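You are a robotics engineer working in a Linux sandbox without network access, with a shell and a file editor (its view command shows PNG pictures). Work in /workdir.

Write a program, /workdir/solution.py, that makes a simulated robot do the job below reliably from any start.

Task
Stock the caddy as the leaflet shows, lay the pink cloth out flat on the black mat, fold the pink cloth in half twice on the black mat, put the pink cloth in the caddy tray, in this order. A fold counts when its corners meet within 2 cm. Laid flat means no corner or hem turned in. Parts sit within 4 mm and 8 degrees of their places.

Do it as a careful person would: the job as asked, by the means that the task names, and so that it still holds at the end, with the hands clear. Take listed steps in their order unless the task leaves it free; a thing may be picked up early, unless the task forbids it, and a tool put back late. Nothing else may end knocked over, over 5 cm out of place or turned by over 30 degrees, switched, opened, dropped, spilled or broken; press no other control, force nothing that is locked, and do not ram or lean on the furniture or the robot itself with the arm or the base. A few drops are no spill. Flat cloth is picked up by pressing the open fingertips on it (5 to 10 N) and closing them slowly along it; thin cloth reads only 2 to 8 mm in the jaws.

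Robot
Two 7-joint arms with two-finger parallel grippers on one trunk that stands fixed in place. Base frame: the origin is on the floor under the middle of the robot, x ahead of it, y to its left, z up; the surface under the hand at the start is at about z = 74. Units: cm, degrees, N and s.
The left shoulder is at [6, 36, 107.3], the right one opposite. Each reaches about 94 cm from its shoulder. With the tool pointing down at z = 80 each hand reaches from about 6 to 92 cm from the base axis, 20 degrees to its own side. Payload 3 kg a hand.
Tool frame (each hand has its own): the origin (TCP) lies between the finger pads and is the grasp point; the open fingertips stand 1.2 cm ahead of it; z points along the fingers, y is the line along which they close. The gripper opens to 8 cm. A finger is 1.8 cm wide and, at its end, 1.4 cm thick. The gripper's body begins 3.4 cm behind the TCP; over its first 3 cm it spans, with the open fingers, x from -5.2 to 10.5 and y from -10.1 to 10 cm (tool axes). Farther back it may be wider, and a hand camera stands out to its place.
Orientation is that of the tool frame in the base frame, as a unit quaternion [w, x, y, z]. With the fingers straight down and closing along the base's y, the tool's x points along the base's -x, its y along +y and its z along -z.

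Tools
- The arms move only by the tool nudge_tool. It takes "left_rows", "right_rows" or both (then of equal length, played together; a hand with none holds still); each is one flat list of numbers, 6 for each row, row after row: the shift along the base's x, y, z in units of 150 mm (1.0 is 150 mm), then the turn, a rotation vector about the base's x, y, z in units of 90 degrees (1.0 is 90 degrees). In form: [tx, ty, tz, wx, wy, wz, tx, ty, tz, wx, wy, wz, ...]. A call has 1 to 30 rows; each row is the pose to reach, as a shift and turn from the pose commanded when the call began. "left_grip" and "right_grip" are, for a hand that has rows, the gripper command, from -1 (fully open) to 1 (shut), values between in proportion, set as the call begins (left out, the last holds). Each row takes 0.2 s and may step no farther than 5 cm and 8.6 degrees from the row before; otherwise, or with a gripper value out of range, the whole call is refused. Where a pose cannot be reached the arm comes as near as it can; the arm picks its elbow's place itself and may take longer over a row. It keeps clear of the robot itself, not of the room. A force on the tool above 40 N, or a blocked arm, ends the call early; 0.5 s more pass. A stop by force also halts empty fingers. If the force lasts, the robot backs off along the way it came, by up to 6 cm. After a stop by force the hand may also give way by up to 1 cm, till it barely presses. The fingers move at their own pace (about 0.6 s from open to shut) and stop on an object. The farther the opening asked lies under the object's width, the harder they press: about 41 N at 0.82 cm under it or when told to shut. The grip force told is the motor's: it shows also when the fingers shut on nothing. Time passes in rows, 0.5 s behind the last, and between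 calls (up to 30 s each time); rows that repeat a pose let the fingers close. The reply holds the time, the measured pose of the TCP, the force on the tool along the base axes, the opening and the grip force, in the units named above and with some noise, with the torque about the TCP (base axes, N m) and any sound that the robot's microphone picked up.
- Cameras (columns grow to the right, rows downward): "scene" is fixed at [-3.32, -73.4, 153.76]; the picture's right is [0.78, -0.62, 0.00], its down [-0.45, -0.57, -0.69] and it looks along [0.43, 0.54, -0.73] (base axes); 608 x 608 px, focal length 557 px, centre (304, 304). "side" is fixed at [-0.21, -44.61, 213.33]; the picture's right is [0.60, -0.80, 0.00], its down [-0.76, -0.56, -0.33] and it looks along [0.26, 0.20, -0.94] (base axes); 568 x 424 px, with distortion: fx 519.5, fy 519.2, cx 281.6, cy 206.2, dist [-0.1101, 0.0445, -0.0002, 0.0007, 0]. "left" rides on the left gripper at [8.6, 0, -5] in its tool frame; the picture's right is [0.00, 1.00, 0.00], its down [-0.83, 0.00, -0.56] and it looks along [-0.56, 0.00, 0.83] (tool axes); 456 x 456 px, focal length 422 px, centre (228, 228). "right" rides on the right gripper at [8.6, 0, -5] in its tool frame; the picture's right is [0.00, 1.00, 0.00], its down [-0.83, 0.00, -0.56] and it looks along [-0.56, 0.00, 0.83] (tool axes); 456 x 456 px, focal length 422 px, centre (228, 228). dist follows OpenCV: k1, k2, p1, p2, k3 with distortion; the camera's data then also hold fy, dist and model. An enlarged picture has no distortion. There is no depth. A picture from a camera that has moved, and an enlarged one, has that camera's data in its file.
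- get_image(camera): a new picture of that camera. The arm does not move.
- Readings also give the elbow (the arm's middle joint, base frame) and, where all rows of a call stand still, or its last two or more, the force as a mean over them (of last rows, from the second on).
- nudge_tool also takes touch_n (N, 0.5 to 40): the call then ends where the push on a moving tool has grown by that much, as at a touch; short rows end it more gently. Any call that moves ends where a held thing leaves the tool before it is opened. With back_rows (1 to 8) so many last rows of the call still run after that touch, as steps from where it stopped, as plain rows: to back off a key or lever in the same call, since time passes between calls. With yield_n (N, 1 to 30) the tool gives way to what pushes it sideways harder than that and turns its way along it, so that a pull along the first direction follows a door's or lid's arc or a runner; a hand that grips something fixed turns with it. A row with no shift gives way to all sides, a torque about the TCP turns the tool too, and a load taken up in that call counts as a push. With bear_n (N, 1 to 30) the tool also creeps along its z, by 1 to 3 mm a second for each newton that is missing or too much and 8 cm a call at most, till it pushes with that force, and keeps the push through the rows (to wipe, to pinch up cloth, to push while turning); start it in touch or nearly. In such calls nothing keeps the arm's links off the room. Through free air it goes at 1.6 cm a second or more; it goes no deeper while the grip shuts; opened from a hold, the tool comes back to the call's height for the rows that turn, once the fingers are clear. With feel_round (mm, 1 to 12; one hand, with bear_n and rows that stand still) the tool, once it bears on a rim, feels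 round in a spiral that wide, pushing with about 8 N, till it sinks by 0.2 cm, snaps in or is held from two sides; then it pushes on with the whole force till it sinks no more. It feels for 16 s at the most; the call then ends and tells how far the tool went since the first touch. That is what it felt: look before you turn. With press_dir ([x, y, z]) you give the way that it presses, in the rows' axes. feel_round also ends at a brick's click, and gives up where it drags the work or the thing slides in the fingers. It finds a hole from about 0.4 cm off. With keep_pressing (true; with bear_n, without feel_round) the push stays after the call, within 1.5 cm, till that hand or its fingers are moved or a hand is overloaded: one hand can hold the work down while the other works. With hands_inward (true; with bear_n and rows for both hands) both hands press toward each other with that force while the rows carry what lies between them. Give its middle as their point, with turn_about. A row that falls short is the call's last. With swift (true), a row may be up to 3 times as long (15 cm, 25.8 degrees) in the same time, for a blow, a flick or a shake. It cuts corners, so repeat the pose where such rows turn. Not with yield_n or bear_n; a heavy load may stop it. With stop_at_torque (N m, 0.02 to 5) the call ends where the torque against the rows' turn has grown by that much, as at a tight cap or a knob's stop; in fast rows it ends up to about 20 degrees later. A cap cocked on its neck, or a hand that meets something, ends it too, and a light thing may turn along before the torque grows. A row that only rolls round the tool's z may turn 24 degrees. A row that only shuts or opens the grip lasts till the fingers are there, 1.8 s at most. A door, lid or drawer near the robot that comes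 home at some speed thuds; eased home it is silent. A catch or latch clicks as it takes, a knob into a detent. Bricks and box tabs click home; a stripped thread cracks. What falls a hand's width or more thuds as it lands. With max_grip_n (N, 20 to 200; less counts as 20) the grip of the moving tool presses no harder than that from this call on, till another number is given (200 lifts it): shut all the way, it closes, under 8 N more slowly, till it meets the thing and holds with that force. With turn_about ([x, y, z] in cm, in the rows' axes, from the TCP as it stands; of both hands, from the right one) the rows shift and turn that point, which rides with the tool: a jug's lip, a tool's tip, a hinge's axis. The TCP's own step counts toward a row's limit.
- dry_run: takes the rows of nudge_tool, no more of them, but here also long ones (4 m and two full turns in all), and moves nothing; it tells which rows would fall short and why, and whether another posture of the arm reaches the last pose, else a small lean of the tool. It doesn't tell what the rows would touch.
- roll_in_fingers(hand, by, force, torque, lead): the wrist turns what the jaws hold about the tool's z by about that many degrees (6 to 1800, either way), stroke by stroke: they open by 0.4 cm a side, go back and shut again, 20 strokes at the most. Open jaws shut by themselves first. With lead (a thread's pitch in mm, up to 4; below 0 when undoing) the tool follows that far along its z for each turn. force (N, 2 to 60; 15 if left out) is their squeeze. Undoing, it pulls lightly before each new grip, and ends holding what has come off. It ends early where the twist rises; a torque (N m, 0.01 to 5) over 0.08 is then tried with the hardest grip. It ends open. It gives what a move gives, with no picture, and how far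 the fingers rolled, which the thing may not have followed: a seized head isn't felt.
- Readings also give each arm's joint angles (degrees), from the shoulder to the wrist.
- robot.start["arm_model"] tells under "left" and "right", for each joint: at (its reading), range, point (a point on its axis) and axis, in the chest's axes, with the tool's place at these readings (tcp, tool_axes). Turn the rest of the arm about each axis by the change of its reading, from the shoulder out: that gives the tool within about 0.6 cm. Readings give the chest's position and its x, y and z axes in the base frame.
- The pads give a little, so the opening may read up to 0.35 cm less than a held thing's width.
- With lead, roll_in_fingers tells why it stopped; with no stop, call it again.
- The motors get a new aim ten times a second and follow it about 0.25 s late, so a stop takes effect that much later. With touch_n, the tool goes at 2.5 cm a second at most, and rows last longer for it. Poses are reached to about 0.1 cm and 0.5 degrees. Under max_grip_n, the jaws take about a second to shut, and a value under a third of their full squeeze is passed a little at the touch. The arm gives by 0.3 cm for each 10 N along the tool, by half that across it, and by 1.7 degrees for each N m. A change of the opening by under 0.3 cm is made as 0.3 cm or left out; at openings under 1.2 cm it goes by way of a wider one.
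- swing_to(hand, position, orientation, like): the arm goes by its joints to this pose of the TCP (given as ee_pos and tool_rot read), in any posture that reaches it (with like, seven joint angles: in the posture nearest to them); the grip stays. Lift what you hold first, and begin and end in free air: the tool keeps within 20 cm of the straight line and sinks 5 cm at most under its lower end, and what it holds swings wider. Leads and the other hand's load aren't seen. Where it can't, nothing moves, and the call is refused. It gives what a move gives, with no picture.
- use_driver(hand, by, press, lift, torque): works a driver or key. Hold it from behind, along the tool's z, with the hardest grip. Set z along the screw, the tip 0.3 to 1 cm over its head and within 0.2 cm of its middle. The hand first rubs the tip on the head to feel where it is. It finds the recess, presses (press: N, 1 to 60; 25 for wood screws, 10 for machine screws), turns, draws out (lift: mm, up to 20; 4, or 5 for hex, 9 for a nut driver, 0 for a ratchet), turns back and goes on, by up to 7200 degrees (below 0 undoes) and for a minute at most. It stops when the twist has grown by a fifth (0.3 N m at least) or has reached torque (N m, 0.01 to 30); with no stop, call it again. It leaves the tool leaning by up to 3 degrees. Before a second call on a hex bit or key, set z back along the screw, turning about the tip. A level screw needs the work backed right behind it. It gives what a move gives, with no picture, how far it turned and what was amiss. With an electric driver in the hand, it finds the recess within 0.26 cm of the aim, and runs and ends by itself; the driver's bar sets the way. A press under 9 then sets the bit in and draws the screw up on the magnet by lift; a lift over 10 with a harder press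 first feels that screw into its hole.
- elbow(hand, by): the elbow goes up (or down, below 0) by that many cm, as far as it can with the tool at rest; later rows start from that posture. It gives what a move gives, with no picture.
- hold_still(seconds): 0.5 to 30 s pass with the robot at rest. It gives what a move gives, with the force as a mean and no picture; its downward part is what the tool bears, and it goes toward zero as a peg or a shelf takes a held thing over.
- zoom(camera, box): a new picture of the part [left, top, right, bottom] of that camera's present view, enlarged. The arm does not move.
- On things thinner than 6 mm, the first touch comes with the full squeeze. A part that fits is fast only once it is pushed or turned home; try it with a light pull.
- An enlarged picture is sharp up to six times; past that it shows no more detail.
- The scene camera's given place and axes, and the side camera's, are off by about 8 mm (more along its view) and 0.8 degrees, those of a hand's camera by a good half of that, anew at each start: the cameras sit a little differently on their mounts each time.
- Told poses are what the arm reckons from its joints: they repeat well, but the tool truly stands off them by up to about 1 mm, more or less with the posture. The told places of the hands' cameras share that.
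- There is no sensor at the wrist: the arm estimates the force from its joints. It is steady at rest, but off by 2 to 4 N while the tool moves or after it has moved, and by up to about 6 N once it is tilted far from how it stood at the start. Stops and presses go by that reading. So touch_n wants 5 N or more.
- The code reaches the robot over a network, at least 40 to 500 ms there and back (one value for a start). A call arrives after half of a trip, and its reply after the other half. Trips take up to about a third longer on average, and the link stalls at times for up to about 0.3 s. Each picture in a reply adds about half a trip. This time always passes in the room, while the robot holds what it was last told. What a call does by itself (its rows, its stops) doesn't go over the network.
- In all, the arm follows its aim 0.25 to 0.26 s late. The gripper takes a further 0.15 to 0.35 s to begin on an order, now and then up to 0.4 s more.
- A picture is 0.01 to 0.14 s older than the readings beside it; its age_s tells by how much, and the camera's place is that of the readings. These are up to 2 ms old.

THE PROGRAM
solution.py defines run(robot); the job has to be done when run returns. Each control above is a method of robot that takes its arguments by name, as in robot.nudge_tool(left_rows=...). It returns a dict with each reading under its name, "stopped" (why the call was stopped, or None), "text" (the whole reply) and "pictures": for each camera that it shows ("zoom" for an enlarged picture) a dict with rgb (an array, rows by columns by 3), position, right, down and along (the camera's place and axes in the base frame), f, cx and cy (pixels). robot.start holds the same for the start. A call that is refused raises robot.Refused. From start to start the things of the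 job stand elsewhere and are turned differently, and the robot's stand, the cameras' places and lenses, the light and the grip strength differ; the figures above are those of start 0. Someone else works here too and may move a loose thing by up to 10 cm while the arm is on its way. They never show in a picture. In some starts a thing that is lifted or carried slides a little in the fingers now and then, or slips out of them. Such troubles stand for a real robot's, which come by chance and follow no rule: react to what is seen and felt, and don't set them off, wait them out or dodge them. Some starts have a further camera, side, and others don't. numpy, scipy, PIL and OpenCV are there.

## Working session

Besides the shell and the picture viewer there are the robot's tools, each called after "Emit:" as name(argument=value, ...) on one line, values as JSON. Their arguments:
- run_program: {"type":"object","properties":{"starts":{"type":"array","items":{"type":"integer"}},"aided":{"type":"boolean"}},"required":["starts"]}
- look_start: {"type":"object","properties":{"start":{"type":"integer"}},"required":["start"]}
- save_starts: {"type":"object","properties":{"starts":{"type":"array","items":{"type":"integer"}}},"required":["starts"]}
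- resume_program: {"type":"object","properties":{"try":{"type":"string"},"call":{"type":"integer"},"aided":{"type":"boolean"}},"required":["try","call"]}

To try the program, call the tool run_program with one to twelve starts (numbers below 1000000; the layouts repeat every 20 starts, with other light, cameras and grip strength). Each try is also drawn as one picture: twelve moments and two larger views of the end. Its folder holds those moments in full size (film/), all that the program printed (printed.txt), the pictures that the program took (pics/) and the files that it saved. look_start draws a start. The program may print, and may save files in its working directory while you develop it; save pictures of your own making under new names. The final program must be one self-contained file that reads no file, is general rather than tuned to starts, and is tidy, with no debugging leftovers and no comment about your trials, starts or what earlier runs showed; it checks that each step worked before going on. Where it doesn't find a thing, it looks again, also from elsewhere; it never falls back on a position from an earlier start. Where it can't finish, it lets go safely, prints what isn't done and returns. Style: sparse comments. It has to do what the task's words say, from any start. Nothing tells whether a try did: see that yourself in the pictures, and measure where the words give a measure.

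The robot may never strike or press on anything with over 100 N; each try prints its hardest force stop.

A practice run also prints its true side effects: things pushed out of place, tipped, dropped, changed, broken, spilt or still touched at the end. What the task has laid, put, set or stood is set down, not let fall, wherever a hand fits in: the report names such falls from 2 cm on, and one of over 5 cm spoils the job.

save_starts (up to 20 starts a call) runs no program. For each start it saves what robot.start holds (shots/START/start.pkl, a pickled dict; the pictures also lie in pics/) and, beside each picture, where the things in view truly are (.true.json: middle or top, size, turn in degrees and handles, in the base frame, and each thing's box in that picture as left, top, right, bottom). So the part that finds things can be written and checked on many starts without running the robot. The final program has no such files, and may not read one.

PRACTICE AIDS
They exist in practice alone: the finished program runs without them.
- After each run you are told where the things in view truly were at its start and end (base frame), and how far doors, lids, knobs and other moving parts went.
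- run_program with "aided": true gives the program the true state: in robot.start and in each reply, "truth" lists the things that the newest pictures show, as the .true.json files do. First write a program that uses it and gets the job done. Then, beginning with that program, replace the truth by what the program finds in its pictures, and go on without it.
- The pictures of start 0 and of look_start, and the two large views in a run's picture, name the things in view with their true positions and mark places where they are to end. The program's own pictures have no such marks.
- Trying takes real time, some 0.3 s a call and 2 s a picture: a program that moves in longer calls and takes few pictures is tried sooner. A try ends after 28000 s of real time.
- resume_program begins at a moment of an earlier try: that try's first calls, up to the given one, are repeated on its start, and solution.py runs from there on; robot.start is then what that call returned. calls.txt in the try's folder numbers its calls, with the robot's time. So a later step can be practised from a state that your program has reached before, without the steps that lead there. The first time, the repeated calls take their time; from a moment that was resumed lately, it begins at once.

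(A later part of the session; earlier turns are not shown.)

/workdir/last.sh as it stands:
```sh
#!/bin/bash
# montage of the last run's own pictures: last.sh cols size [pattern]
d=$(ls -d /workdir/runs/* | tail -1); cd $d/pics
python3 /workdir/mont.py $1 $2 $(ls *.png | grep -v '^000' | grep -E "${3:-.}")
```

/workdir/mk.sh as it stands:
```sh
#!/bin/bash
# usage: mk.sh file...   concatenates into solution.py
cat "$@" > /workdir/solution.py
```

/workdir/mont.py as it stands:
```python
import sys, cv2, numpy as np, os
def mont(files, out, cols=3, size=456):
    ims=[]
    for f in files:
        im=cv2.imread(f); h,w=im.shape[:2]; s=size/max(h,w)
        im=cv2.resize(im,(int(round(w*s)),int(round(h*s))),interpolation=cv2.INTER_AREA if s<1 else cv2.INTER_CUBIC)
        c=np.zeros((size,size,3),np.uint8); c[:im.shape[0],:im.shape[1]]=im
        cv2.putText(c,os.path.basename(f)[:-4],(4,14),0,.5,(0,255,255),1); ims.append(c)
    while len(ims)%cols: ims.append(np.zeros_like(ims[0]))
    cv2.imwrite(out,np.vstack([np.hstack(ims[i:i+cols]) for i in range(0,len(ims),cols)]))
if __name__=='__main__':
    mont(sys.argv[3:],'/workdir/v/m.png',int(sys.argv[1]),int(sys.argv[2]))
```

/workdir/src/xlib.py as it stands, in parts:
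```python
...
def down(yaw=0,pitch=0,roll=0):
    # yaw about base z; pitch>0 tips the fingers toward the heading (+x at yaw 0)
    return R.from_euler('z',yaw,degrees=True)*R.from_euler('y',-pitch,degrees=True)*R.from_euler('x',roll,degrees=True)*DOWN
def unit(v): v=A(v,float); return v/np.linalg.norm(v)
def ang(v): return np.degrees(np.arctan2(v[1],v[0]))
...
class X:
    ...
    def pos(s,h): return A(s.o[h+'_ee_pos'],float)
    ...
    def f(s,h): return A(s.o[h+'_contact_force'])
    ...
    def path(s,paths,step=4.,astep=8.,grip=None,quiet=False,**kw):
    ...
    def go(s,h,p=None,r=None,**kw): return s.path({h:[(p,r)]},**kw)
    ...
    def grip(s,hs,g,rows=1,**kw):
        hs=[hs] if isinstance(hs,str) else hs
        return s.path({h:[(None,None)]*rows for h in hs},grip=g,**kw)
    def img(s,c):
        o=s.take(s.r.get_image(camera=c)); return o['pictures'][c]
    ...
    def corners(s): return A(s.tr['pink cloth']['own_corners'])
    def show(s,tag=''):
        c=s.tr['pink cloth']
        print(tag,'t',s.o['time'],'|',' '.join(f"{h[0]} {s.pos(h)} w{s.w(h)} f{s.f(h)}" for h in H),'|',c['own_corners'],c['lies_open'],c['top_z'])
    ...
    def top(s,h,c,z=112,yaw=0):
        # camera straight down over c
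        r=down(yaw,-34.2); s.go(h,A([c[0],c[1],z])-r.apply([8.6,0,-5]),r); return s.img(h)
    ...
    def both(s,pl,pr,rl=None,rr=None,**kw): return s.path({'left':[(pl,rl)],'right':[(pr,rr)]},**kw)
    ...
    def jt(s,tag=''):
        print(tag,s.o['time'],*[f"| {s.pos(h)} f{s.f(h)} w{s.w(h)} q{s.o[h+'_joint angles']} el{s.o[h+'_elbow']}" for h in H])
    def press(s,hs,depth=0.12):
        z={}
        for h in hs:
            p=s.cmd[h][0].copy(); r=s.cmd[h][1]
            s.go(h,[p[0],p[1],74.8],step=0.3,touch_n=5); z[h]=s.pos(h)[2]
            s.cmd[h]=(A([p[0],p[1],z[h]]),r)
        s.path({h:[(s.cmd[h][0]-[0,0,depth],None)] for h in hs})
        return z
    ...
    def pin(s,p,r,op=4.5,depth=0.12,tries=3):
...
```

Emit:
resume_program(try="014_start0", call=94, aided=true)

```text
start 0: the program ran to its end; ended at 201 s after 26 calls; force stops 0; side effects: none; picture: runs/029_start0/film.png
truly, at the start (base frame, cm): spray bottle middle [41.8, -59.6, 79.7], turned 163.0 degrees; glue stick middle [34.1, -53.5, 78.6], turned 84.0 degrees; oil dropper middle [36.2, -37.7, 78.4], turned -85.0 degrees; tube of nozzle needles middle [34.7, -31.7, 78.3], turned -90.0 degrees; pink cloth middle [56.8, 28.4, 76.0], its own corners [[45.3, 24.0, 74.1], [56.9, 26.7, 74.1], [64.9, 39.3, 74.1], [56.2, 21.8, 74.1]], 25% lying open; black mat top [48.2, -8.0, 74.3], turned -90.0 degrees; caddy tray top [49.7, -44.5, 74.7], turned -90.0 degrees; leaflet middle [81.2, -15.0, 87.3], turned -97.0 degrees; cleaning caddy middle [49.7, -41.8, 75.6], turned -90.0 degrees
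truly, at the end (base frame, cm): spray bottle middle [41.8, -59.6, 79.7], turned 163.0 degrees; glue stick middle [34.1, -53.5, 78.6], turned 84.0 degrees; oil dropper middle [36.2, -37.7, 78.4], turned -85.0 degrees; tube of nozzle needles middle [34.7, -31.7, 78.3], turned -90.0 degrees; pink cloth middle [43.9, -7.1, 74.6], its own corners [[56.6, -23.2, 75.3], [59.3, 6.0, 74.8], [35.4, 7.8, 75.7], [29.0, -19.3, 75.9]], 91% lying open; black mat top [48.2, -8.0, 74.3], turned -90.0 degrees; caddy tray top [49.7, -44.5, 74.7], turned -90.0 degrees; leaflet middle [81.2, -15.0, 87.3], turned -97.0 degrees
{'left': np.float64(75.7), 'right': np.float64(75.62)}
 t 180.3 | l [45.93  4.48 75.86] w0.0 f[-0.5 -0.8  0.8] r [ 45.97 -16.03  75.74] w0.0 f[ 0.7 -1.1 -0.3] | [[56.6, -23.2, 75.3], [59.3, 6.0, 74.8], [38.7, 8.5, 74.4], [39.8, -19.8, 74.6]] 0.77 76.7
 t 182.6 | l [42.5   4.47 75.85] w0.0 f[ 1.1 -1.2 -1.2] r [ 42.49 -15.99  75.77] w0.0 f[ 0.7  1.9 -0.5] | [[56.6, -23.2, 75.3], [59.3, 6.0, 74.8], [38.7, 8.5, 74.4], [39.9, -19.8, 74.6]] 0.77 76.6
 t 184.7 | l [39.    4.52 75.85] w0.0 f[ 1.3 -0.9 -0.5] r [ 38.93 -16.01  75.8 ] w0.0 f[-0.6  1.6 -0.6] | [[56.6, -23.2, 75.3], [59.3, 6.0, 74.8], [36.8, 8.4, 74.4], [36.1, -19.4, 74.7]] 0.8 77.3
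 t 186.9 | l [35.52  4.49 75.88] w0.0 f[ 1.9 -1.7 -0.5] r [ 35.42 -16.    75.75] w0.0 f[0.7 1.5 2.3] | [[56.6, -23.2, 75.3], [59.3, 6.0, 74.8], [34.3, 7.3, 76.7], [34.4, -19.3, 75.0]] 0.86 76.7
 t 189.2 | l [32.    4.52 75.88] w0.0 f[ 0.3 -0.8 -0.8] r [ 31.99 -16.    75.82] w0.0 f[ 0.5  0.2 -0.6] | [[56.6, -23.2, 75.3], [59.3, 6.0, 74.8], [35.3, 7.7, 75.9], [31.0, -19.1, 75.4]] 0.9 77.4
 t 191.4 | l [28.51  4.51 75.9 ] w0.0 f[ 0.4 -2.3 -2. ] r [ 28.49 -15.99  75.8 ] w0.0 f[-0.1  0.6  0.3] | [[56.6, -23.2, 75.3], [59.3, 6.0, 74.8], [35.3, 7.8, 75.8], [29.9, -19.2, 75.8]] 0.91 77.4
 t 200.2 | l [ 40.01  35.05 104.98] w0.0 f[-0.5 -0.5 -0.1] r [ 54.27  -5.02 112.98] w0.0 f[-1.3 -2.4 -0.2] | [[56.6, -23.2, 75.3], [59.3, 6.0, 74.8], [35.4, 7.8, 75.7], [29.0, -19.3, 75.9]] 0.91 77.4
```

```bash
cd /workdir && ./last.sh 4 300 '_(left|right)'
```

```text
(no output)
```

View /workdir/v/m.png

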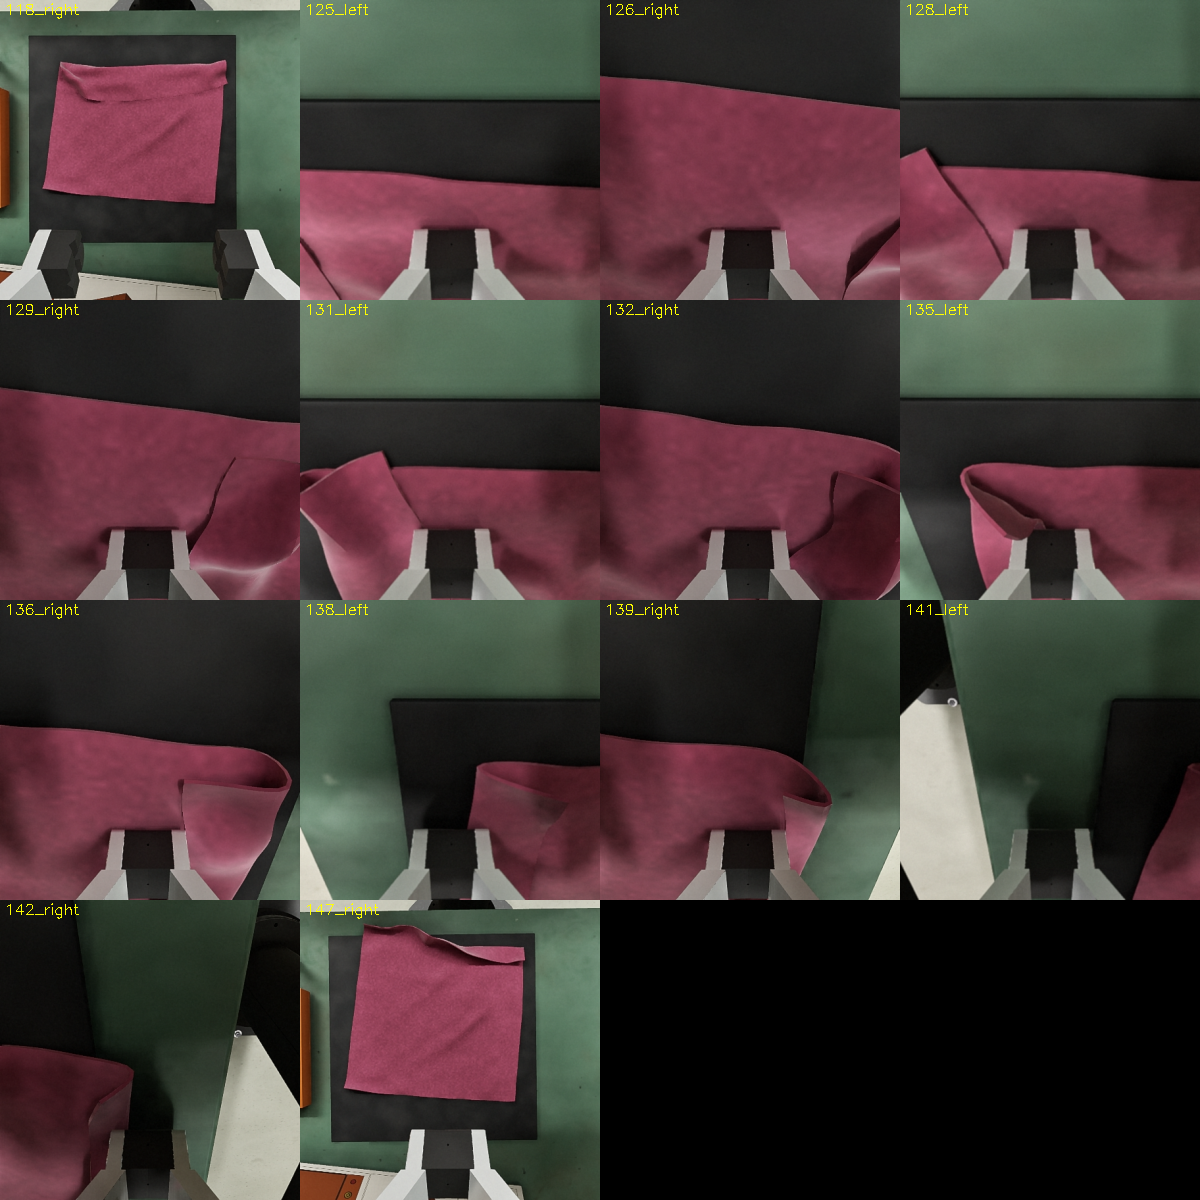

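```bash
cd /workdir && cat > src/e.py <<'EOF'
def run(robot):
    x=X(robot)
    x.img('right')
    def see(): x.img('left'); x.img('right'); x.show()
    k=x.corners(); k=k[np.argsort(k[:,0])][:2]; k=k[np.argsort(-k[:,1])]
    r={'left':down(0,0,0),'right':down(0,0,0)}
    x.both([45,12,95],[45,-20,95],r['left'],r['right'])
    p={'left':k[0]+[0.9,-2.5,0],'right':k[1]+[0.9,2.5,0]}
    x.path({h:[([p[h][0],p[h][1],82],r[h]),([p[h][0],p[h][1],76.3],r[h])] for h in p},grip=0)
    x.grip(H,0,rows=5,bear_n=5); see()
    for i in range(4):
        x.path({h:[(x.cmd[h][0]+[-2.5,0,0],None)] for h in H},step=0.5,bear_n=5); see()
    x.path({h:[(x.cmd[h][0]+[0,0,15],None)] for h in H}); x.go('left',[40,35,105],down(0)); x.top('right',[45,-5],z=122); x.show()
EOF
./mk.sh src/xlib.py src/e.py
```

```text
(no output)
```

Emit:
resume_program(try="016_start0", call=117, aided=true)

```text
start 0: the program ran to its end; ended at 251 s after 22 calls; force stops 1, the hardest at 40 N; side effects: none; picture: runs/030_start0/film.png
truly, at the start (base frame, cm): spray bottle middle [41.8, -59.6, 79.7], turned 163.0 degrees; glue stick middle [34.1, -53.5, 78.6], turned 84.0 degrees; oil dropper middle [36.2, -37.7, 78.4], turned -85.0 degrees; tube of nozzle needles middle [34.7, -31.7, 78.3], turned -90.0 degrees; pink cloth middle [56.8, 28.4, 76.0], its own corners [[45.3, 24.0, 74.1], [56.9, 26.7, 74.1], [64.9, 39.3, 74.1], [56.2, 21.8, 74.1]], 25% lying open; black mat top [48.2, -8.0, 74.3], turned -90.0 degrees; caddy tray top [49.7, -44.5, 74.7], turned -90.0 degrees; leaflet middle [81.2, -15.0, 87.3], turned -97.0 degrees; cleaning caddy middle [49.7, -41.8, 75.6], turned -90.0 degrees
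truly, at the end (base frame, cm): spray bottle middle [41.8, -59.6, 79.7], turned 163.0 degrees; glue stick middle [34.1, -53.5, 78.6], turned 84.0 degrees; oil dropper middle [36.2, -37.7, 78.4], turned -85.0 degrees; tube of nozzle needles middle [34.7, -31.7, 78.3], turned -90.0 degrees; pink cloth middle [41.7, -5.6, 74.5], its own corners [[56.9, -19.1, 75.1], [55.3, 9.3, 75.0], [25.9, 8.2, 74.3], [28.0, -20.8, 74.1]], 98% lying open; black mat top [48.2, -8.0, 74.3], turned -90.0 degrees; caddy tray top [49.7, -44.5, 74.7], turned -90.0 degrees; cleaning caddy middle [49.7, -41.8, 75.6], turned -90.0 degrees
  STOP stopped in row 5 (right hand): the force on the tool passed its limit at 40 N (the readings are from after the stop); the commanded pose is now the measured one
 t 234.3 | l [36.19  5.71 75.73] w0.0 f[ 0.7 -1.3 -1.5] r [ 37.62 -18.17  75.71] w0.0 f[-1.1 -0.2 -0.8] | [[57.6, -20.0, 74.4], [63.0, 7.6, 74.7], [35.2, 8.3, 74.4], [36.5, -20.9, 74.4]] 0.86 76.3
 t 236.7 | l [33.88  5.7  75.69] w0.0 f[ 3.3 -2.9  2.5] r [ 35.32 -18.11  75.66] w0.0 f[ 4.3 -0.1  5.9] | [[57.6, -20.0, 74.4], [62.6, 7.4, 74.9], [33.0, 8.2, 74.4], [34.2, -20.8, 74.4]] 0.9 76.7
 t 239.1 | l [31.41  5.68 75.68] w0.0 f[ 4.2 -1.8  5. ] r [ 32.9  -18.14  75.66] w0.0 f[5.  1.8 3.2] | [[57.7, -20.0, 74.4], [60.0, 8.5, 75.1], [30.5, 8.2, 74.4], [31.8, -20.8, 74.4]] 0.95 76.8
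 t 241.5 | l [28.69  5.71 75.47] w0.0 f[ 2.1 -1.8 -0.4] r [ 30.33 -18.12  75.67] w0.0 f[4.2 0.9 6.5] | [[57.8, -19.9, 75.0], [57.7, 8.8, 75.1], [28.2, 8.2, 74.1], [29.4, -20.8, 74.3]] 0.98 75.6
 t 243.9 | l [26.27  5.68 75.4 ] w0.0 f[ 2.1 -0.8  3.3] r [ 27.66 -18.17  75.38] w0.0 f[2.8 0.  0.5] | [[56.9, -19.1, 75.1], [55.3, 9.3, 75.0], [25.8, 8.2, 74.1], [28.0, -20.9, 74.1]] 0.98 75.8
  SHORT left 7.71 0.4 [-3.9, 5.8, 55.8, 161.8, -17.1, 15.9, 68.2] 
  SHORT right 10.8 0.2 [7.0, 4.2, 22.5, 173.6, -32.6, 3.0, 62.1] 
  SHORT right 41.61 34.2 [-3.0, 3.6, 32.9, 173.7, -30.6, 3.8, 60.4] 
 t 250.5 | l [ 39.96  34.99 105.06] w0.0 f[ 0.2 -0.3 -1.1] r [ 27.87 -18.11  79.86] w0.0 f[ 1.2  0.3 -0.6] | [[56.9, -19.1, 75.1], [55.3, 9.3, 75.0], [25.9, 8.2, 74.3], [28.0, -20.8, 74.1]] 0.98 75.8
```

```bash
cd /workdir && ./last.sh 4 300 '_(left|right)'
```

```text
(no output)
```

View /workdir/v/m.png

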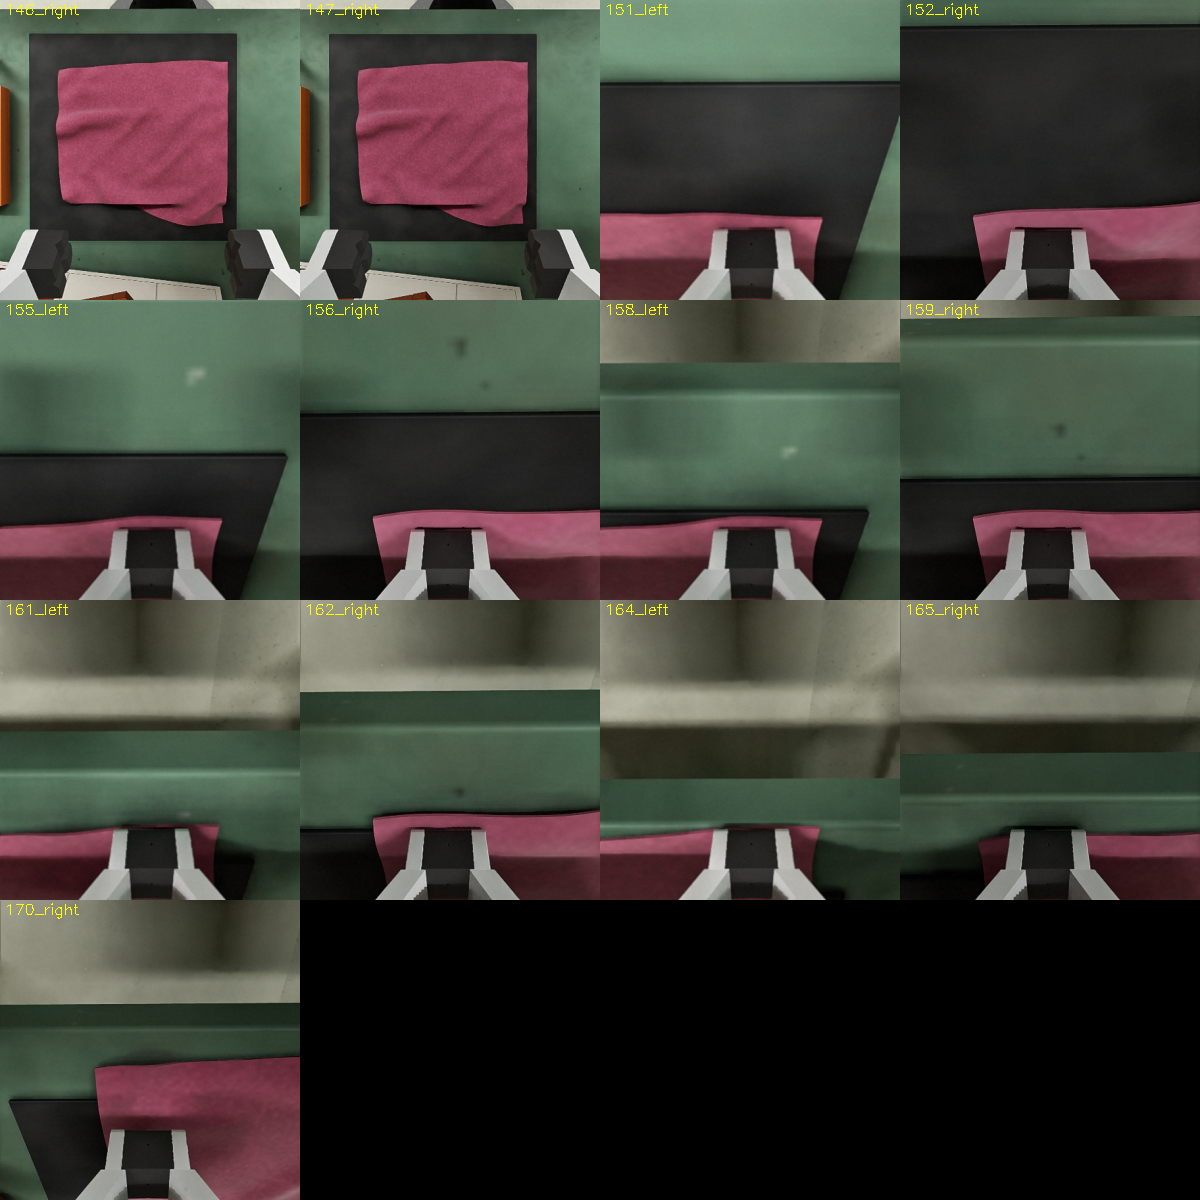

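```bash
cd /workdir
tail -24 runs/030_start0/calls.txt | tr '\n' ';'
cat >> src/xlib.py <<'EOF'
    def drag(s,p,r,d,op=0):
        hs=list(p)
        s.path({h:[([p[h][0],p[h][1],max(82,s.cmd[h][0][2])],r[h]),([p[h][0],p[h][1],76.3],r[h])] for h in p},grip=op)
        s.press(hs,0.05)
        end={h:s.cmd[h][0]+[d[0],d[1],0] for h in hs}
        for t in range(4):
            o=s.path({h:[([end[h][0],end[h][1],s.cmd[h][0][2]],None)] for h in hs},step=0.6,bear_n=5)
            if not o['stopped']: break
        s.path({h:[(s.cmd[h][0]+[0,0,3],None)] for h in hs})
EOF
cat > src/e.py <<'EOF'
def run(robot):
    x=X(robot)
    x.path({h:[(x.cmd[h][0]+[0,0,1.5],None),(x.cmd[h][0]+[10,0,6],None),(x.cmd[h][0]+[15,0,20],None)] for h in H}); x.jt()
    x.img('left'); x.show()
    k=x.corners(); k=k[np.argsort(-k[:,0])][:2]; k=k[np.argsort(-k[:,1])]
    r={'left':down(0,0,0),'right':down(0,0,0)}
    x.drag({'left':k[0]+[-1.2,-2.5,0],'right':k[1]+[-1.2,2.5,0]},r,[4.5,-1])
    x.path({h:[(x.cmd[h][0]+[-5,0,15],None)] for h in H}); x.go('left',[45,35,105],down(0)); x.top('right',[48,-7],z=122); x.show(); x.jt()
EOF
./mk.sh src/xlib.py src/e.py
```

```text
116 225.6 s nudge_tool;117 225.8 s get_image;118 226.2 s get_image;119 229.3 s nudge_tool;120 232.2 s nudge_tool;121 234.3 s nudge_tool;122 234.5 s get_image;123 234.9 s get_image;124 236.7 s nudge_tool;125 236.9 s get_image;126 237.3 s get_image;127 239.1 s nudge_tool;128 239.3 s get_image;129 239.7 s get_image;130 241.5 s nudge_tool;131 241.7 s get_image;132 242.1 s get_image;133 243.9 s nudge_tool;134 244.1 s get_image;135 244.5 s get_image;136 246.3 s nudge_tool;137 249.2 s nudge_tool;138 250.5 s nudge_tool;139 250.7 s get_image;
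```

Emit:
resume_program(try="030_start0", call=130, aided=true)

```text
start 0: the program ran to its end; ended at 265 s after 15 calls; force stops 5, the hardest at 40 N; side effects: none; picture: runs/031_start0/film.png
truly, at the start (base frame, cm): spray bottle middle [41.8, -59.6, 79.7], turned 163.0 degrees; glue stick middle [34.1, -53.5, 78.6], turned 84.0 degrees; oil dropper middle [36.2, -37.7, 78.4], turned -85.0 degrees; tube of nozzle needles middle [34.7, -31.7, 78.3], turned -90.0 degrees; pink cloth middle [56.8, 28.4, 76.0], its own corners [[45.3, 24.0, 74.1], [56.9, 26.7, 74.1], [64.9, 39.3, 74.1], [56.2, 21.8, 74.1]], 25% lying open; black mat top [48.2, -8.0, 74.3], turned -90.0 degrees; caddy tray top [49.7, -44.5, 74.7], turned -90.0 degrees; leaflet middle [81.2, -15.0, 87.3], turned -97.0 degrees; cleaning caddy middle [49.7, -41.8, 75.6], turned -90.0 degrees
truly, at the end (base frame, cm): spray bottle middle [41.8, -59.6, 79.7], turned 163.0 degrees; glue stick middle [34.1, -53.5, 78.6], turned 84.0 degrees; oil dropper middle [36.2, -37.7, 78.4], turned -85.0 degrees; tube of nozzle needles middle [34.7, -31.7, 78.3], turned -90.0 degrees; pink cloth middle [44.2, -6.0, 74.5], its own corners [[59.7, -20.1, 74.8], [58.4, 8.6, 75.2], [28.9, 8.5, 74.3], [30.3, -21.0, 74.4]], 99% lying open; black mat top [48.2, -8.0, 74.3], turned -90.0 degrees; caddy tray top [49.7, -44.5, 74.7], turned -90.0 degrees; leaflet middle [81.2, -15.0, 87.3], turned -97.0 degrees
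 244.0 | [43.72  5.68 95.54] f[ 0.  -1.  -1.2] w0.0 q[-15.7, -1.8, 54.5, 138.6, 2.3, 42.7, 37.0] el[11.5, 30.58, 139.01] | [ 45.17 -18.11  95.5 ] f[ 1.1 -0.5 -1.4] w0.0 q[9.0, -9.9, 15.9, 148.5, 4.1, 41.2, 21.7] el[8.0, -33.41, 139.8]
 t 244.0 | l [43.72  5.68 95.54] w0.0 f[ 0.  -1.  -1.2] r [ 45.17 -18.11  95.5 ] w0.0 f[ 1.1 -0.5 -1.4] | [[57.8, -19.9, 74.9], [57.7, 8.8, 75.1], [28.2, 8.3, 74.3], [29.4, -20.7, 74.2]] 0.98 75.6
  STOP stopped in row 4 (left hand): the force on the tool passed its limit at 40 N (the readings are from after the stop); the commanded pose is now the measured one
  STOP stopped in row 4 (right hand): the force on the tool passed its limit at 40 N (the readings are from after the stop); the commanded pose is now the measured one
  STOP stopped in row 4 (left hand): the force on the tool passed its limit at 40 N (the readings are from after the stop); the commanded pose is now the measured one
  STOP stopped in row 1 (left hand): the force on the tool passed its limit at 40 N (the readings are from after the stop); the commanded pose is now the measured one
 t 265.1 | l [ 44.99  34.93 104.95] w0.0 f[-0.1 -1.1 -0.1] r [ 52.46  -7.02 112.92] w0.0 f[-0.7 -0.4 -0.5] | [[59.7, -20.1, 74.8], [58.4, 8.6, 75.2], [28.9, 8.5, 74.3], [30.3, -21.0, 74.4]] 0.99 75.4
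 265.1 | [ 44.99  34.93 104.95] f[-0.1 -1.1 -0.1] w0.0 q[-28.3, -29.7, 28.4, 148.1, 15.7, 59.8, -11.4] el[-0.39, 28.1, 138.31] | [ 52.46  -7.02 112.92] f[-0.7 -0.4 -0.5] w0.0 q[10.8, 19.7, 18.5, 83.5, 10.6, 107.7, 30.8] el[23.21, -30.1, 134.39]
```

```bash
cd /workdir && ./last.sh 3 456 '_(left|right)'; tail -1 runs/031*/calls.txt
```

```text
145 265.3 s get_image
```

View /workdir/v/m.png

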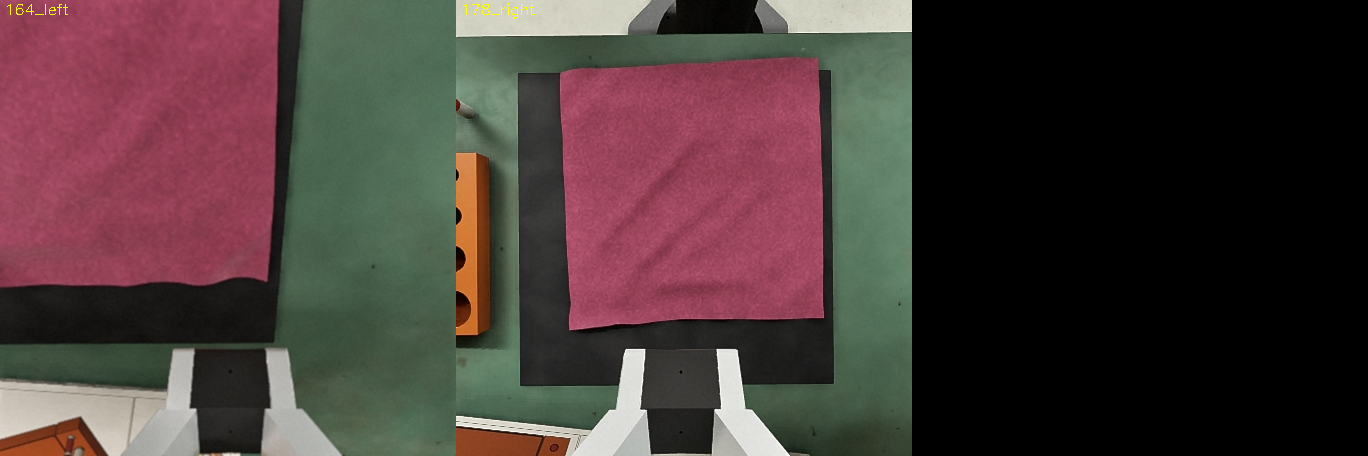

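```bash
cd /workdir && cat > src/e.py <<'EOF'
def run(robot):
    x=X(robot)
    x.img('right')
    x.go('right',[50,-20,95],down(0))
    for p in ([57.5,-17],[50,-12],[50.7,-11.3],[45,-23.5]):
        x.go('right',[p[0],p[1],80],down(0),grip=0); x.go('right',[p[0],p[1],76.0])
        for z in np.arange(75.85,75.3,-0.05):
            o=x.path({'right':[([p[0],p[1],z],None),(None,None),(None,None)]})
            print(p,round(z,2),x.pos('right'),x.f('right'),o.get('right_mean force'),o['right_torque'])
            if o['stopped']: break
        x.go('right',[p[0],p[1],78])
    x.img('right'); x.show()
EOF
./mk.sh src/xlib.py src/e.py
```

```text
(no output)
```

Emit:
resume_program(try="031_start0", call=145, aided=true)

```text
start 0: the program ran to its end; ended at 340 s after 59 calls; force stops 4, the hardest at 40 N; side effects: none; picture: runs/032_start0/film.png
truly, at the start (base frame, cm): spray bottle middle [41.8, -59.6, 79.7], turned 163.0 degrees; glue stick middle [34.1, -53.5, 78.6], turned 84.0 degrees; oil dropper middle [36.2, -37.7, 78.4], turned -85.0 degrees; tube of nozzle needles middle [34.7, -31.7, 78.3], turned -90.0 degrees; pink cloth middle [56.8, 28.4, 76.0], its own corners [[45.3, 24.0, 74.1], [56.9, 26.7, 74.1], [64.9, 39.3, 74.1], [56.2, 21.8, 74.1]], 25% lying open; black mat top [48.2, -8.0, 74.3], turned -90.0 degrees; caddy tray top [49.7, -44.5, 74.7], turned -90.0 degrees; leaflet middle [81.2, -15.0, 87.3], turned -97.0 degrees; cleaning caddy middle [49.7, -41.8, 75.6], turned -90.0 degrees
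truly, at the end (base frame, cm): spray bottle middle [41.8, -59.6, 79.7], turned 163.0 degrees; glue stick middle [34.1, -53.5, 78.6], turned 84.0 degrees; oil dropper middle [36.2, -37.7, 78.4], turned -85.0 degrees; tube of nozzle needles middle [34.7, -31.7, 78.3], turned -90.0 degrees; pink cloth middle [44.2, -6.0, 74.5], its own corners [[59.6, -20.1, 74.7], [58.4, 8.6, 75.2], [28.9, 8.5, 74.3], [30.3, -21.0, 74.4]], 99% lying open; caddy tray top [49.7, -44.5, 74.7], turned -90.0 degrees; cleaning caddy middle [49.7, -41.8, 75.6], turned -90.0 degrees; leaflet middle [81.2, -15.0, 87.3], turned -97.0 degrees
 [ 0.3 -1.6  4.7] [-0.56, -1.09, 6.25] [0.13, 0.0, -0.11]
[50, -12] 75.35 [ 49.95 -12.06  75.64] [-0.3 -0.1  3.6] [-1.41, -1.1, 6.88] [0.03, -0.2, -0.01]
[50.7, -11.3] 75.85 [ 50.66 -11.35  75.89] [ 0.4 -0.6 -1.2] [0.38, -0.57, -1.02] [-0.04, -0.09, 0.04]
[50.7, -11.3] 75.8 [ 50.66 -11.35  75.9 ] [ 0.3 -0.7 -1. ] [0.37, -0.59, -1.09] [-0.03, -0.1, 0.04]
[50.7, -11.3] 75.75 [ 50.65 -11.33  75.82] [-0.6 -0.2 -1.9] [-0.58, -0.15, -1.88] [-0.07, -0.19, -0.03]
[50.7, -11.3] 75.7 [ 50.65 -11.33  75.82] [-0.6 -0.3 -1.9] [-0.59, -0.15, -1.94] [-0.05, -0.2, -0.03]
[50.7, -11.3] 75.65 [ 50.65 -11.35  75.72] [ 0.2 -0.2 -1.2] [0.3, -0.42, -1.27] [-0.05, 0.04, 0.01]
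[50.7, -11.3] 75.6 [ 50.65 -11.35  75.72] [ 0.2 -0.5 -1.2] [0.3, -0.41, -1.26] [-0.03, 0.05, 0.0]
[50.7, -11.3] 75.55 [ 50.67 -11.34  75.64] [0.7 0.1 0.8] [0.62, -0.14, 0.92] [-0.07, 0.1, 0.03]
[50.7, -11.3] 75.5 [ 50.68 -11.34  75.63] [ 0.3 -0.2  2.7] [0.29, -0.26, 2.5] [-0.07, 0.11, 0.02]
[50.7, -11.3] 75.45 [ 50.67 -11.34  75.63] [ 0.3 -0.5  2.7] [0.36, -0.27, 2.55] [-0.04, 0.09, 0.03]
[50.7, -11.3] 75.4 [ 50.68 -11.34  75.61] [-2.4 -1.6  8.3] [-0.89, -1.18, 5.65] [-0.19, 0.05, 0.04]
[50.7, -11.3] 75.35 [ 50.68 -11.33  75.61] [-3.5  1.4 10.5] [-0.15, 0.72, 5.23] [-0.25, 0.19, -0.11]
[45, -23.5] 75.85 [ 44.93 -23.57  75.94] [ 0.8  1.9 -0.4] [0.67, 1.85, -0.36] [-0.09, 0.05, 0.11]
[45, -23.5] 75.8 [ 44.94 -23.57  75.84] [1.4 0.7 0.3] [1.48, 0.62, 0.31] [0.06, -0.02, 0.14]
[45, -23.5] 75.75 [ 44.94 -23.57  75.84] [1.6 0.7 0.3] [1.49, 0.63, 0.3] [0.07, -0.01, 0.15]
[45, -23.5] 75.7 [ 44.96 -23.55  75.75] [1.2 0.3 0.5] [1.36, 0.39, 0.59] [0.04, -0.03, 0.05]
[45, -23.5] 75.65 [ 44.96 -23.56  75.75] [1.6 0.4 0.6] [1.38, 0.42, 0.67] [0.04, 0.02, 0.04]
[45, -23.5] 75.6 [ 44.94 -23.57  75.65] [ 1.3  0.5 -0.3] [1.35, 0.26, -0.21] [0.01, -0.05, -0.05]
[45, -23.5] 75.55 [ 44.94 -23.57  75.65] [ 1.2  0.2 -0.3] [1.35, 0.28, -0.16] [0.05, -0.07, -0.04]
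[45, -23.5] 75.5 [ 44.95 -23.58  75.57] [0.4 0.5 0.4] [0.4, 0.59, 0.47] [-0.1, -0.12, -0.1]
[45, -23.5] 75.45 [ 44.95 -23.59  75.57] [0.4 0.6 0.4] [0.43, 0.61, 0.51] [-0.1, -0.11, -0.1]
[45, -23.5] 75.4 [ 44.96 -23.59  75.52] [0.8 0.  2.3] [0.33, 0.05, 2.31] [-0.15, -0.05, -0.04]
[45, -23.5] 75.35 [ 44.96 -23.59  75.52] [0.7 0.  2.4] [0.62, -0.03, 2.45] [-0.17, -0.06, -0.04]
 t 340.1 | l [ 45.01  34.99 104.95] w0.0 f[-0.9 -0.3 -1.4] r [ 44.95 -23.56  78.04] w0.0 f[-0.6 -0.4 -0.8] | [[59.6, -20.1, 74.7], [58.4, 8.6, 75.2], [28.9, 8.5, 74.3], [30.3, -21.0, 74.4]] 0.99 75.4
```

```bash
cd /workdir && head -26 runs/032_start0/printed.txt
```

```text
[57.5, -17] 75.85 [ 57.47 -17.03  75.93] [-0.1  0.1 -0.5] [-0.45, 0.11, -0.61] [0.06, -0.14, -0.13]
[57.5, -17] 75.8 [ 57.46 -17.02  75.84] [ 1.3 -0.1 -1.4] [1.34, 0.04, -1.45] [-0.01, -0.02, -0.18]
[57.5, -17] 75.75 [ 57.47 -17.02  75.84] [ 1.2  0.  -1.5] [1.32, 0.05, -1.46] [-0.04, -0.01, -0.17]
[57.5, -17] 75.7 [ 57.47 -17.01  75.74] [-0.2  1.6  0.7] [-0.1, 1.64, 0.69] [-0.1, -0.12, -0.09]
[57.5, -17] 75.65 [ 57.46 -17.01  75.74] [-0.1  1.8  0.7] [-0.13, 1.7, 0.72] [-0.11, -0.13, -0.09]
[57.5, -17] 75.6 [ 57.47 -17.02  75.68] [0.9 1.2 0.3] [0.67, 1.27, 0.45] [-0.19, -0.2, 0.0]
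[57.5, -17] 75.55 [ 57.47 -17.02  75.68] [0.9 1.1 0.3] [0.93, 1.29, 0.48] [-0.17, -0.21, 0.0]
[57.5, -17] 75.5 [ 57.47 -17.02  75.67] [0.5 1.5 1.9] [0.38, 1.16, 1.93] [-0.22, -0.22, 0.01]
[57.5, -17] 75.45 [ 57.48 -17.02  75.66] [-0.1  0.5  4.2] [-0.36, 0.62, 4.55] [-0.17, -0.17, -0.07]
[57.5, -17] 75.4 [ 57.48 -17.02  75.65] [-0.3  0.6  4.5] [-0.31, 0.56, 4.6] [-0.21, -0.2, -0.08]
[57.5, -17] 75.35 [ 57.48 -17.02  75.65] [-0.6  0.5  4.6] [-0.33, 0.56, 4.63] [-0.19, -0.22, -0.08]
[50, -12] 75.85 [ 49.93 -12.07  75.93] [-0.6 -1.1  1.5] [-0.68, -1.0, 1.43] [0.24, -0.14, 0.06]
[50, -12] 75.8 [ 49.95 -12.07  75.82] [-0.6 -0.3  0.9] [-0.58, -0.38, 0.89] [0.15, -0.07, 0.05]
[50, -12] 75.75 [ 49.95 -12.07  75.82] [-0.5 -0.4  0.7] [-0.6, -0.37, 0.83] [0.17, -0.06, 0.04]
[50, -12] 75.7 [ 49.97 -12.07  75.71] [ 0.5 -0.1  0.2] [0.53, -0.03, 0.24] [0.15, -0.13, -0.09]
[50, -12] 75.65 [ 49.97 -12.07  75.71] [0.5 0.1 0.1] [0.53, 0.02, 0.18] [0.13, -0.1, -0.09]
[50, -12] 75.6 [ 49.95 -12.06  75.64] [-0.2  0.9  1.7] [-0.18, 0.94, 1.88] [-0.07, -0.09, -0.17]
[50, -12] 75.55 [ 49.95 -12.06  75.64] [-0.2  1.1  2.1] [-0.13, 1.06, 1.97] [-0.1, -0.1, -0.17]
[50, -12] 75.5 [ 49.95 -12.06  75.63] [-0.3  0.4  4.1] [-0.35, 0.19, 4.18] [-0.02, -0.09, -0.19]
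[50, -12] 75.45 [ 49.95 -12.06  75.63] [-0.3  0.2  4.3] [-0.25, 0.18, 4.24] [-0.02, -0.09, -0.19]
[50, -12] 75.4 [ 49.96 -12.06  75.62] [ 0.3 -1.6  4.7] [-0.56, -1.09, 6.25] [0.13, 0.0, -0.11]
[50, -12] 75.35 [ 49.95 -12.06  75.64] [-0.3 -0.1  3.6] [-1.41, -1.1, 6.88] [0.03, -0.2, -0.01]
[50.7, -11.3] 75.85 [ 50.66 -11.35  75.89] [ 0.4 -0.6 -1.2] [0.38, -0.57, -1.02] [-0.04, -0.09, 0.04]
[50.7, -11.3] 75.8 [ 50.66 -11.35  75.9 ] [ 0.3 -0.7 -1. ] [0.37, -0.59, -1.09] [-0.03, -0.1, 0.04]
[50.7, -11.3] 75.75 [ 50.65 -11.33  75.82] [-0.6 -0.2 -1.9] [-0.58, -0.15, -1.88] [-0.07, -0.19, -0.03]
[50.7, -11.3] 75.7 [ 50.65 -11.33  75.82] [-0.6 -0.3 -1.9] [-0.59, -0.15, -1.94] [-0.05, -0.2, -0.03]
```

```bash
cd /workdir && cat > src/e.py <<'EOF'
def run(robot):
    x=X(robot)
    x.img('right')
    def see(): x.img('left'); x.img('right'); x.show()
    k=x.corners(); ml=(k[1]+k[2])/2; mr=(k[0]+k[3])/2; e=unit(ml-mr); e[2]=0; a=ang(e)-90
    r={'left':down(a-90),'right':down(a+90)}
    x.both([50,12,95],[50,-20,95],r['left'],r['right'])
    if not x.pin({'left':ml-e*1.5,'right':mr+e*1.5},r,4.5,depth=0.17): return
    see()
    x.path({h:[(x.cmd[h][0]+[0,0,8],None)] for h in H},step=2); see()
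    x.path({h:[(x.cmd[h][0]+[0,0,9],None)] for h in H},step=2); see(); x.img('scene')
    c=(x.cmd['left'][0]+x.cmd['right'][0])/2; d=np.linalg.norm(x.cmd['left'][0]-x.cmd['right'][0])
    def P(L,**k): x.path({'left':[([a,-6+d/2,b],down(-90)) for a,b in L],'right':[([a,-6-d/2,b],down(90)) for a,b in L]},**k)
    P([(39,93),(39,90),(44,85),(50,79.5),(54,77.5)],step=1.5); see()
    P([(55.5,76.6)],step=1); see()
    x.grip(H,4,rows=2); see()
    x.path({h:[(x.cmd[h][0]+[0,0,15],None)] for h in H}); x.go('left',[45,35,105],down(0)); x.top('right',[48,-7],z=118); x.show()
EOF
./mk.sh src/xlib.py src/e.py
```

```text
(no output)
```

Emit:
resume_program(try="031_start0", call=145, aided=true)

```text
start 0: the program ran to its end; ended at 304 s after 30 calls; force stops 0; side effects: none; picture: runs/033_start0/film.png
truly, at the start (base frame, cm): spray bottle middle [41.8, -59.6, 79.7], turned 163.0 degrees; glue stick middle [34.1, -53.5, 78.6], turned 84.0 degrees; oil dropper middle [36.2, -37.7, 78.4], turned -85.0 degrees; tube of nozzle needles middle [34.7, -31.7, 78.3], turned -90.0 degrees; pink cloth middle [56.8, 28.4, 76.0], its own corners [[45.3, 24.0, 74.1], [56.9, 26.7, 74.1], [64.9, 39.3, 74.1], [56.2, 21.8, 74.1]], 25% lying open; black mat top [48.2, -8.0, 74.3], turned -90.0 degrees; caddy tray top [49.7, -44.5, 74.7], turned -90.0 degrees; leaflet middle [81.2, -15.0, 87.3], turned -97.0 degrees; cleaning caddy middle [49.7, -41.8, 75.6], turned -90.0 degrees
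truly, at the end (base frame, cm): spray bottle middle [41.8, -59.6, 79.7], turned 163.0 degrees; glue stick middle [34.1, -53.5, 78.6], turned 84.0 degrees; oil dropper middle [36.2, -37.7, 78.4], turned -85.0 degrees; tube of nozzle needles middle [34.7, -31.7, 78.3], turned -90.0 degrees; pink cloth middle [49.6, -5.7, 74.6], its own corners [[42.7, -20.8, 74.6], [43.1, 9.0, 74.4], [44.2, 9.9, 74.9], [42.5, -19.7, 74.6]], 51% lying open; black mat top [48.2, -8.0, 74.3], turned -90.0 degrees; caddy tray top [49.7, -44.5, 74.7], turned -90.0 degrees; leaflet middle [81.2, -15.0, 87.3], turned -97.0 degrees
   pin 0 {'left': np.float64(75.74), 'right': np.float64(75.64)} [0.22, 0.22]
 t 280.2 | l [43.79  7.03 76.44] w0.22 f[-0.6 -1.7 -2.4] r [ 44.92 -19.07  76.25] w0.22 f[ 0.4  1.  -0.4] | [[58.2, -20.3, 75.0], [56.8, 9.2, 75.2], [33.2, 9.7, 74.7], [32.0, -20.0, 74.4]] 0.87 76.5
 t 282.4 | l [43.78  7.1  84.37] w0.22 f[ 0.4 -1.7 -2.2] r [ 44.89 -19.1   84.33] w0.22 f[-1.5 -0.2 -1.7] | [[54.1, -20.2, 74.4], [52.1, 9.2, 74.7], [36.4, 9.4, 74.8], [36.9, -20.2, 74.4]] 0.59 84.4
 t 284.8 | l [43.75  7.1  93.37] w0.22 f[-0.3 -2.7 -1.4] r [ 44.96 -18.98  93.31] w0.22 f[-0.7 -1.4 -0.1] | [[45.6, -20.7, 78.8], [44.9, 8.8, 80.0], [42.4, 9.9, 80.7], [44.2, -19.5, 79.1]] 0.1 93.4
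 t 290.6 | l [54.05  7.08 77.49] w0.22 f[-0.6 -0.9 -1.1] r [ 54.   -19.06  77.47] w0.22 f[-0.9 -0.5  0.3] | [[41.9, -20.9, 74.6], [42.1, 8.9, 74.4], [42.5, 9.8, 74.8], [41.6, -19.8, 74.8]] 0.47 77.6
 t 292.4 | l [55.53  7.03 76.68] w0.22 f[-0.9 -2.8  3. ] r [ 55.46 -19.05  76.58] w0.22 f[-1.5  1.5  0.4] | [[42.7, -20.8, 74.6], [43.1, 9.0, 74.4], [44.2, 9.9, 74.8], [42.5, -19.7, 74.6]] 0.49 76.8
 t 294.8 | l [55.61  7.11 76.58] w4.03 f[ 0.5 -1.4 -0.9] r [ 55.48 -19.05  76.62] w4.03 f[-1.1  1.6 -0.1] | [[42.7, -20.8, 74.6], [43.1, 9.0, 74.4], [44.2, 9.9, 74.9], [42.5, -19.7, 74.6]] 0.51 76.2
 t 303.3 | l [ 45.1   35.02 104.96] w4.03 f[ 1.1 -1.7 -1. ] r [ 52.4   -6.99 109.02] w4.03 f[-0.3 -0.7 -1.1] | [[42.7, -20.8, 74.6], [43.1, 9.0, 74.4], [44.2, 9.9, 74.9], [42.5, -19.7, 74.6]] 0.51 76.2
```

```bash
cd /workdir && ./last.sh 4 300 '_(left|right|scene)'; tail -1 runs/033*/calls.txt
```

```text
175 303.5 s get_image
```

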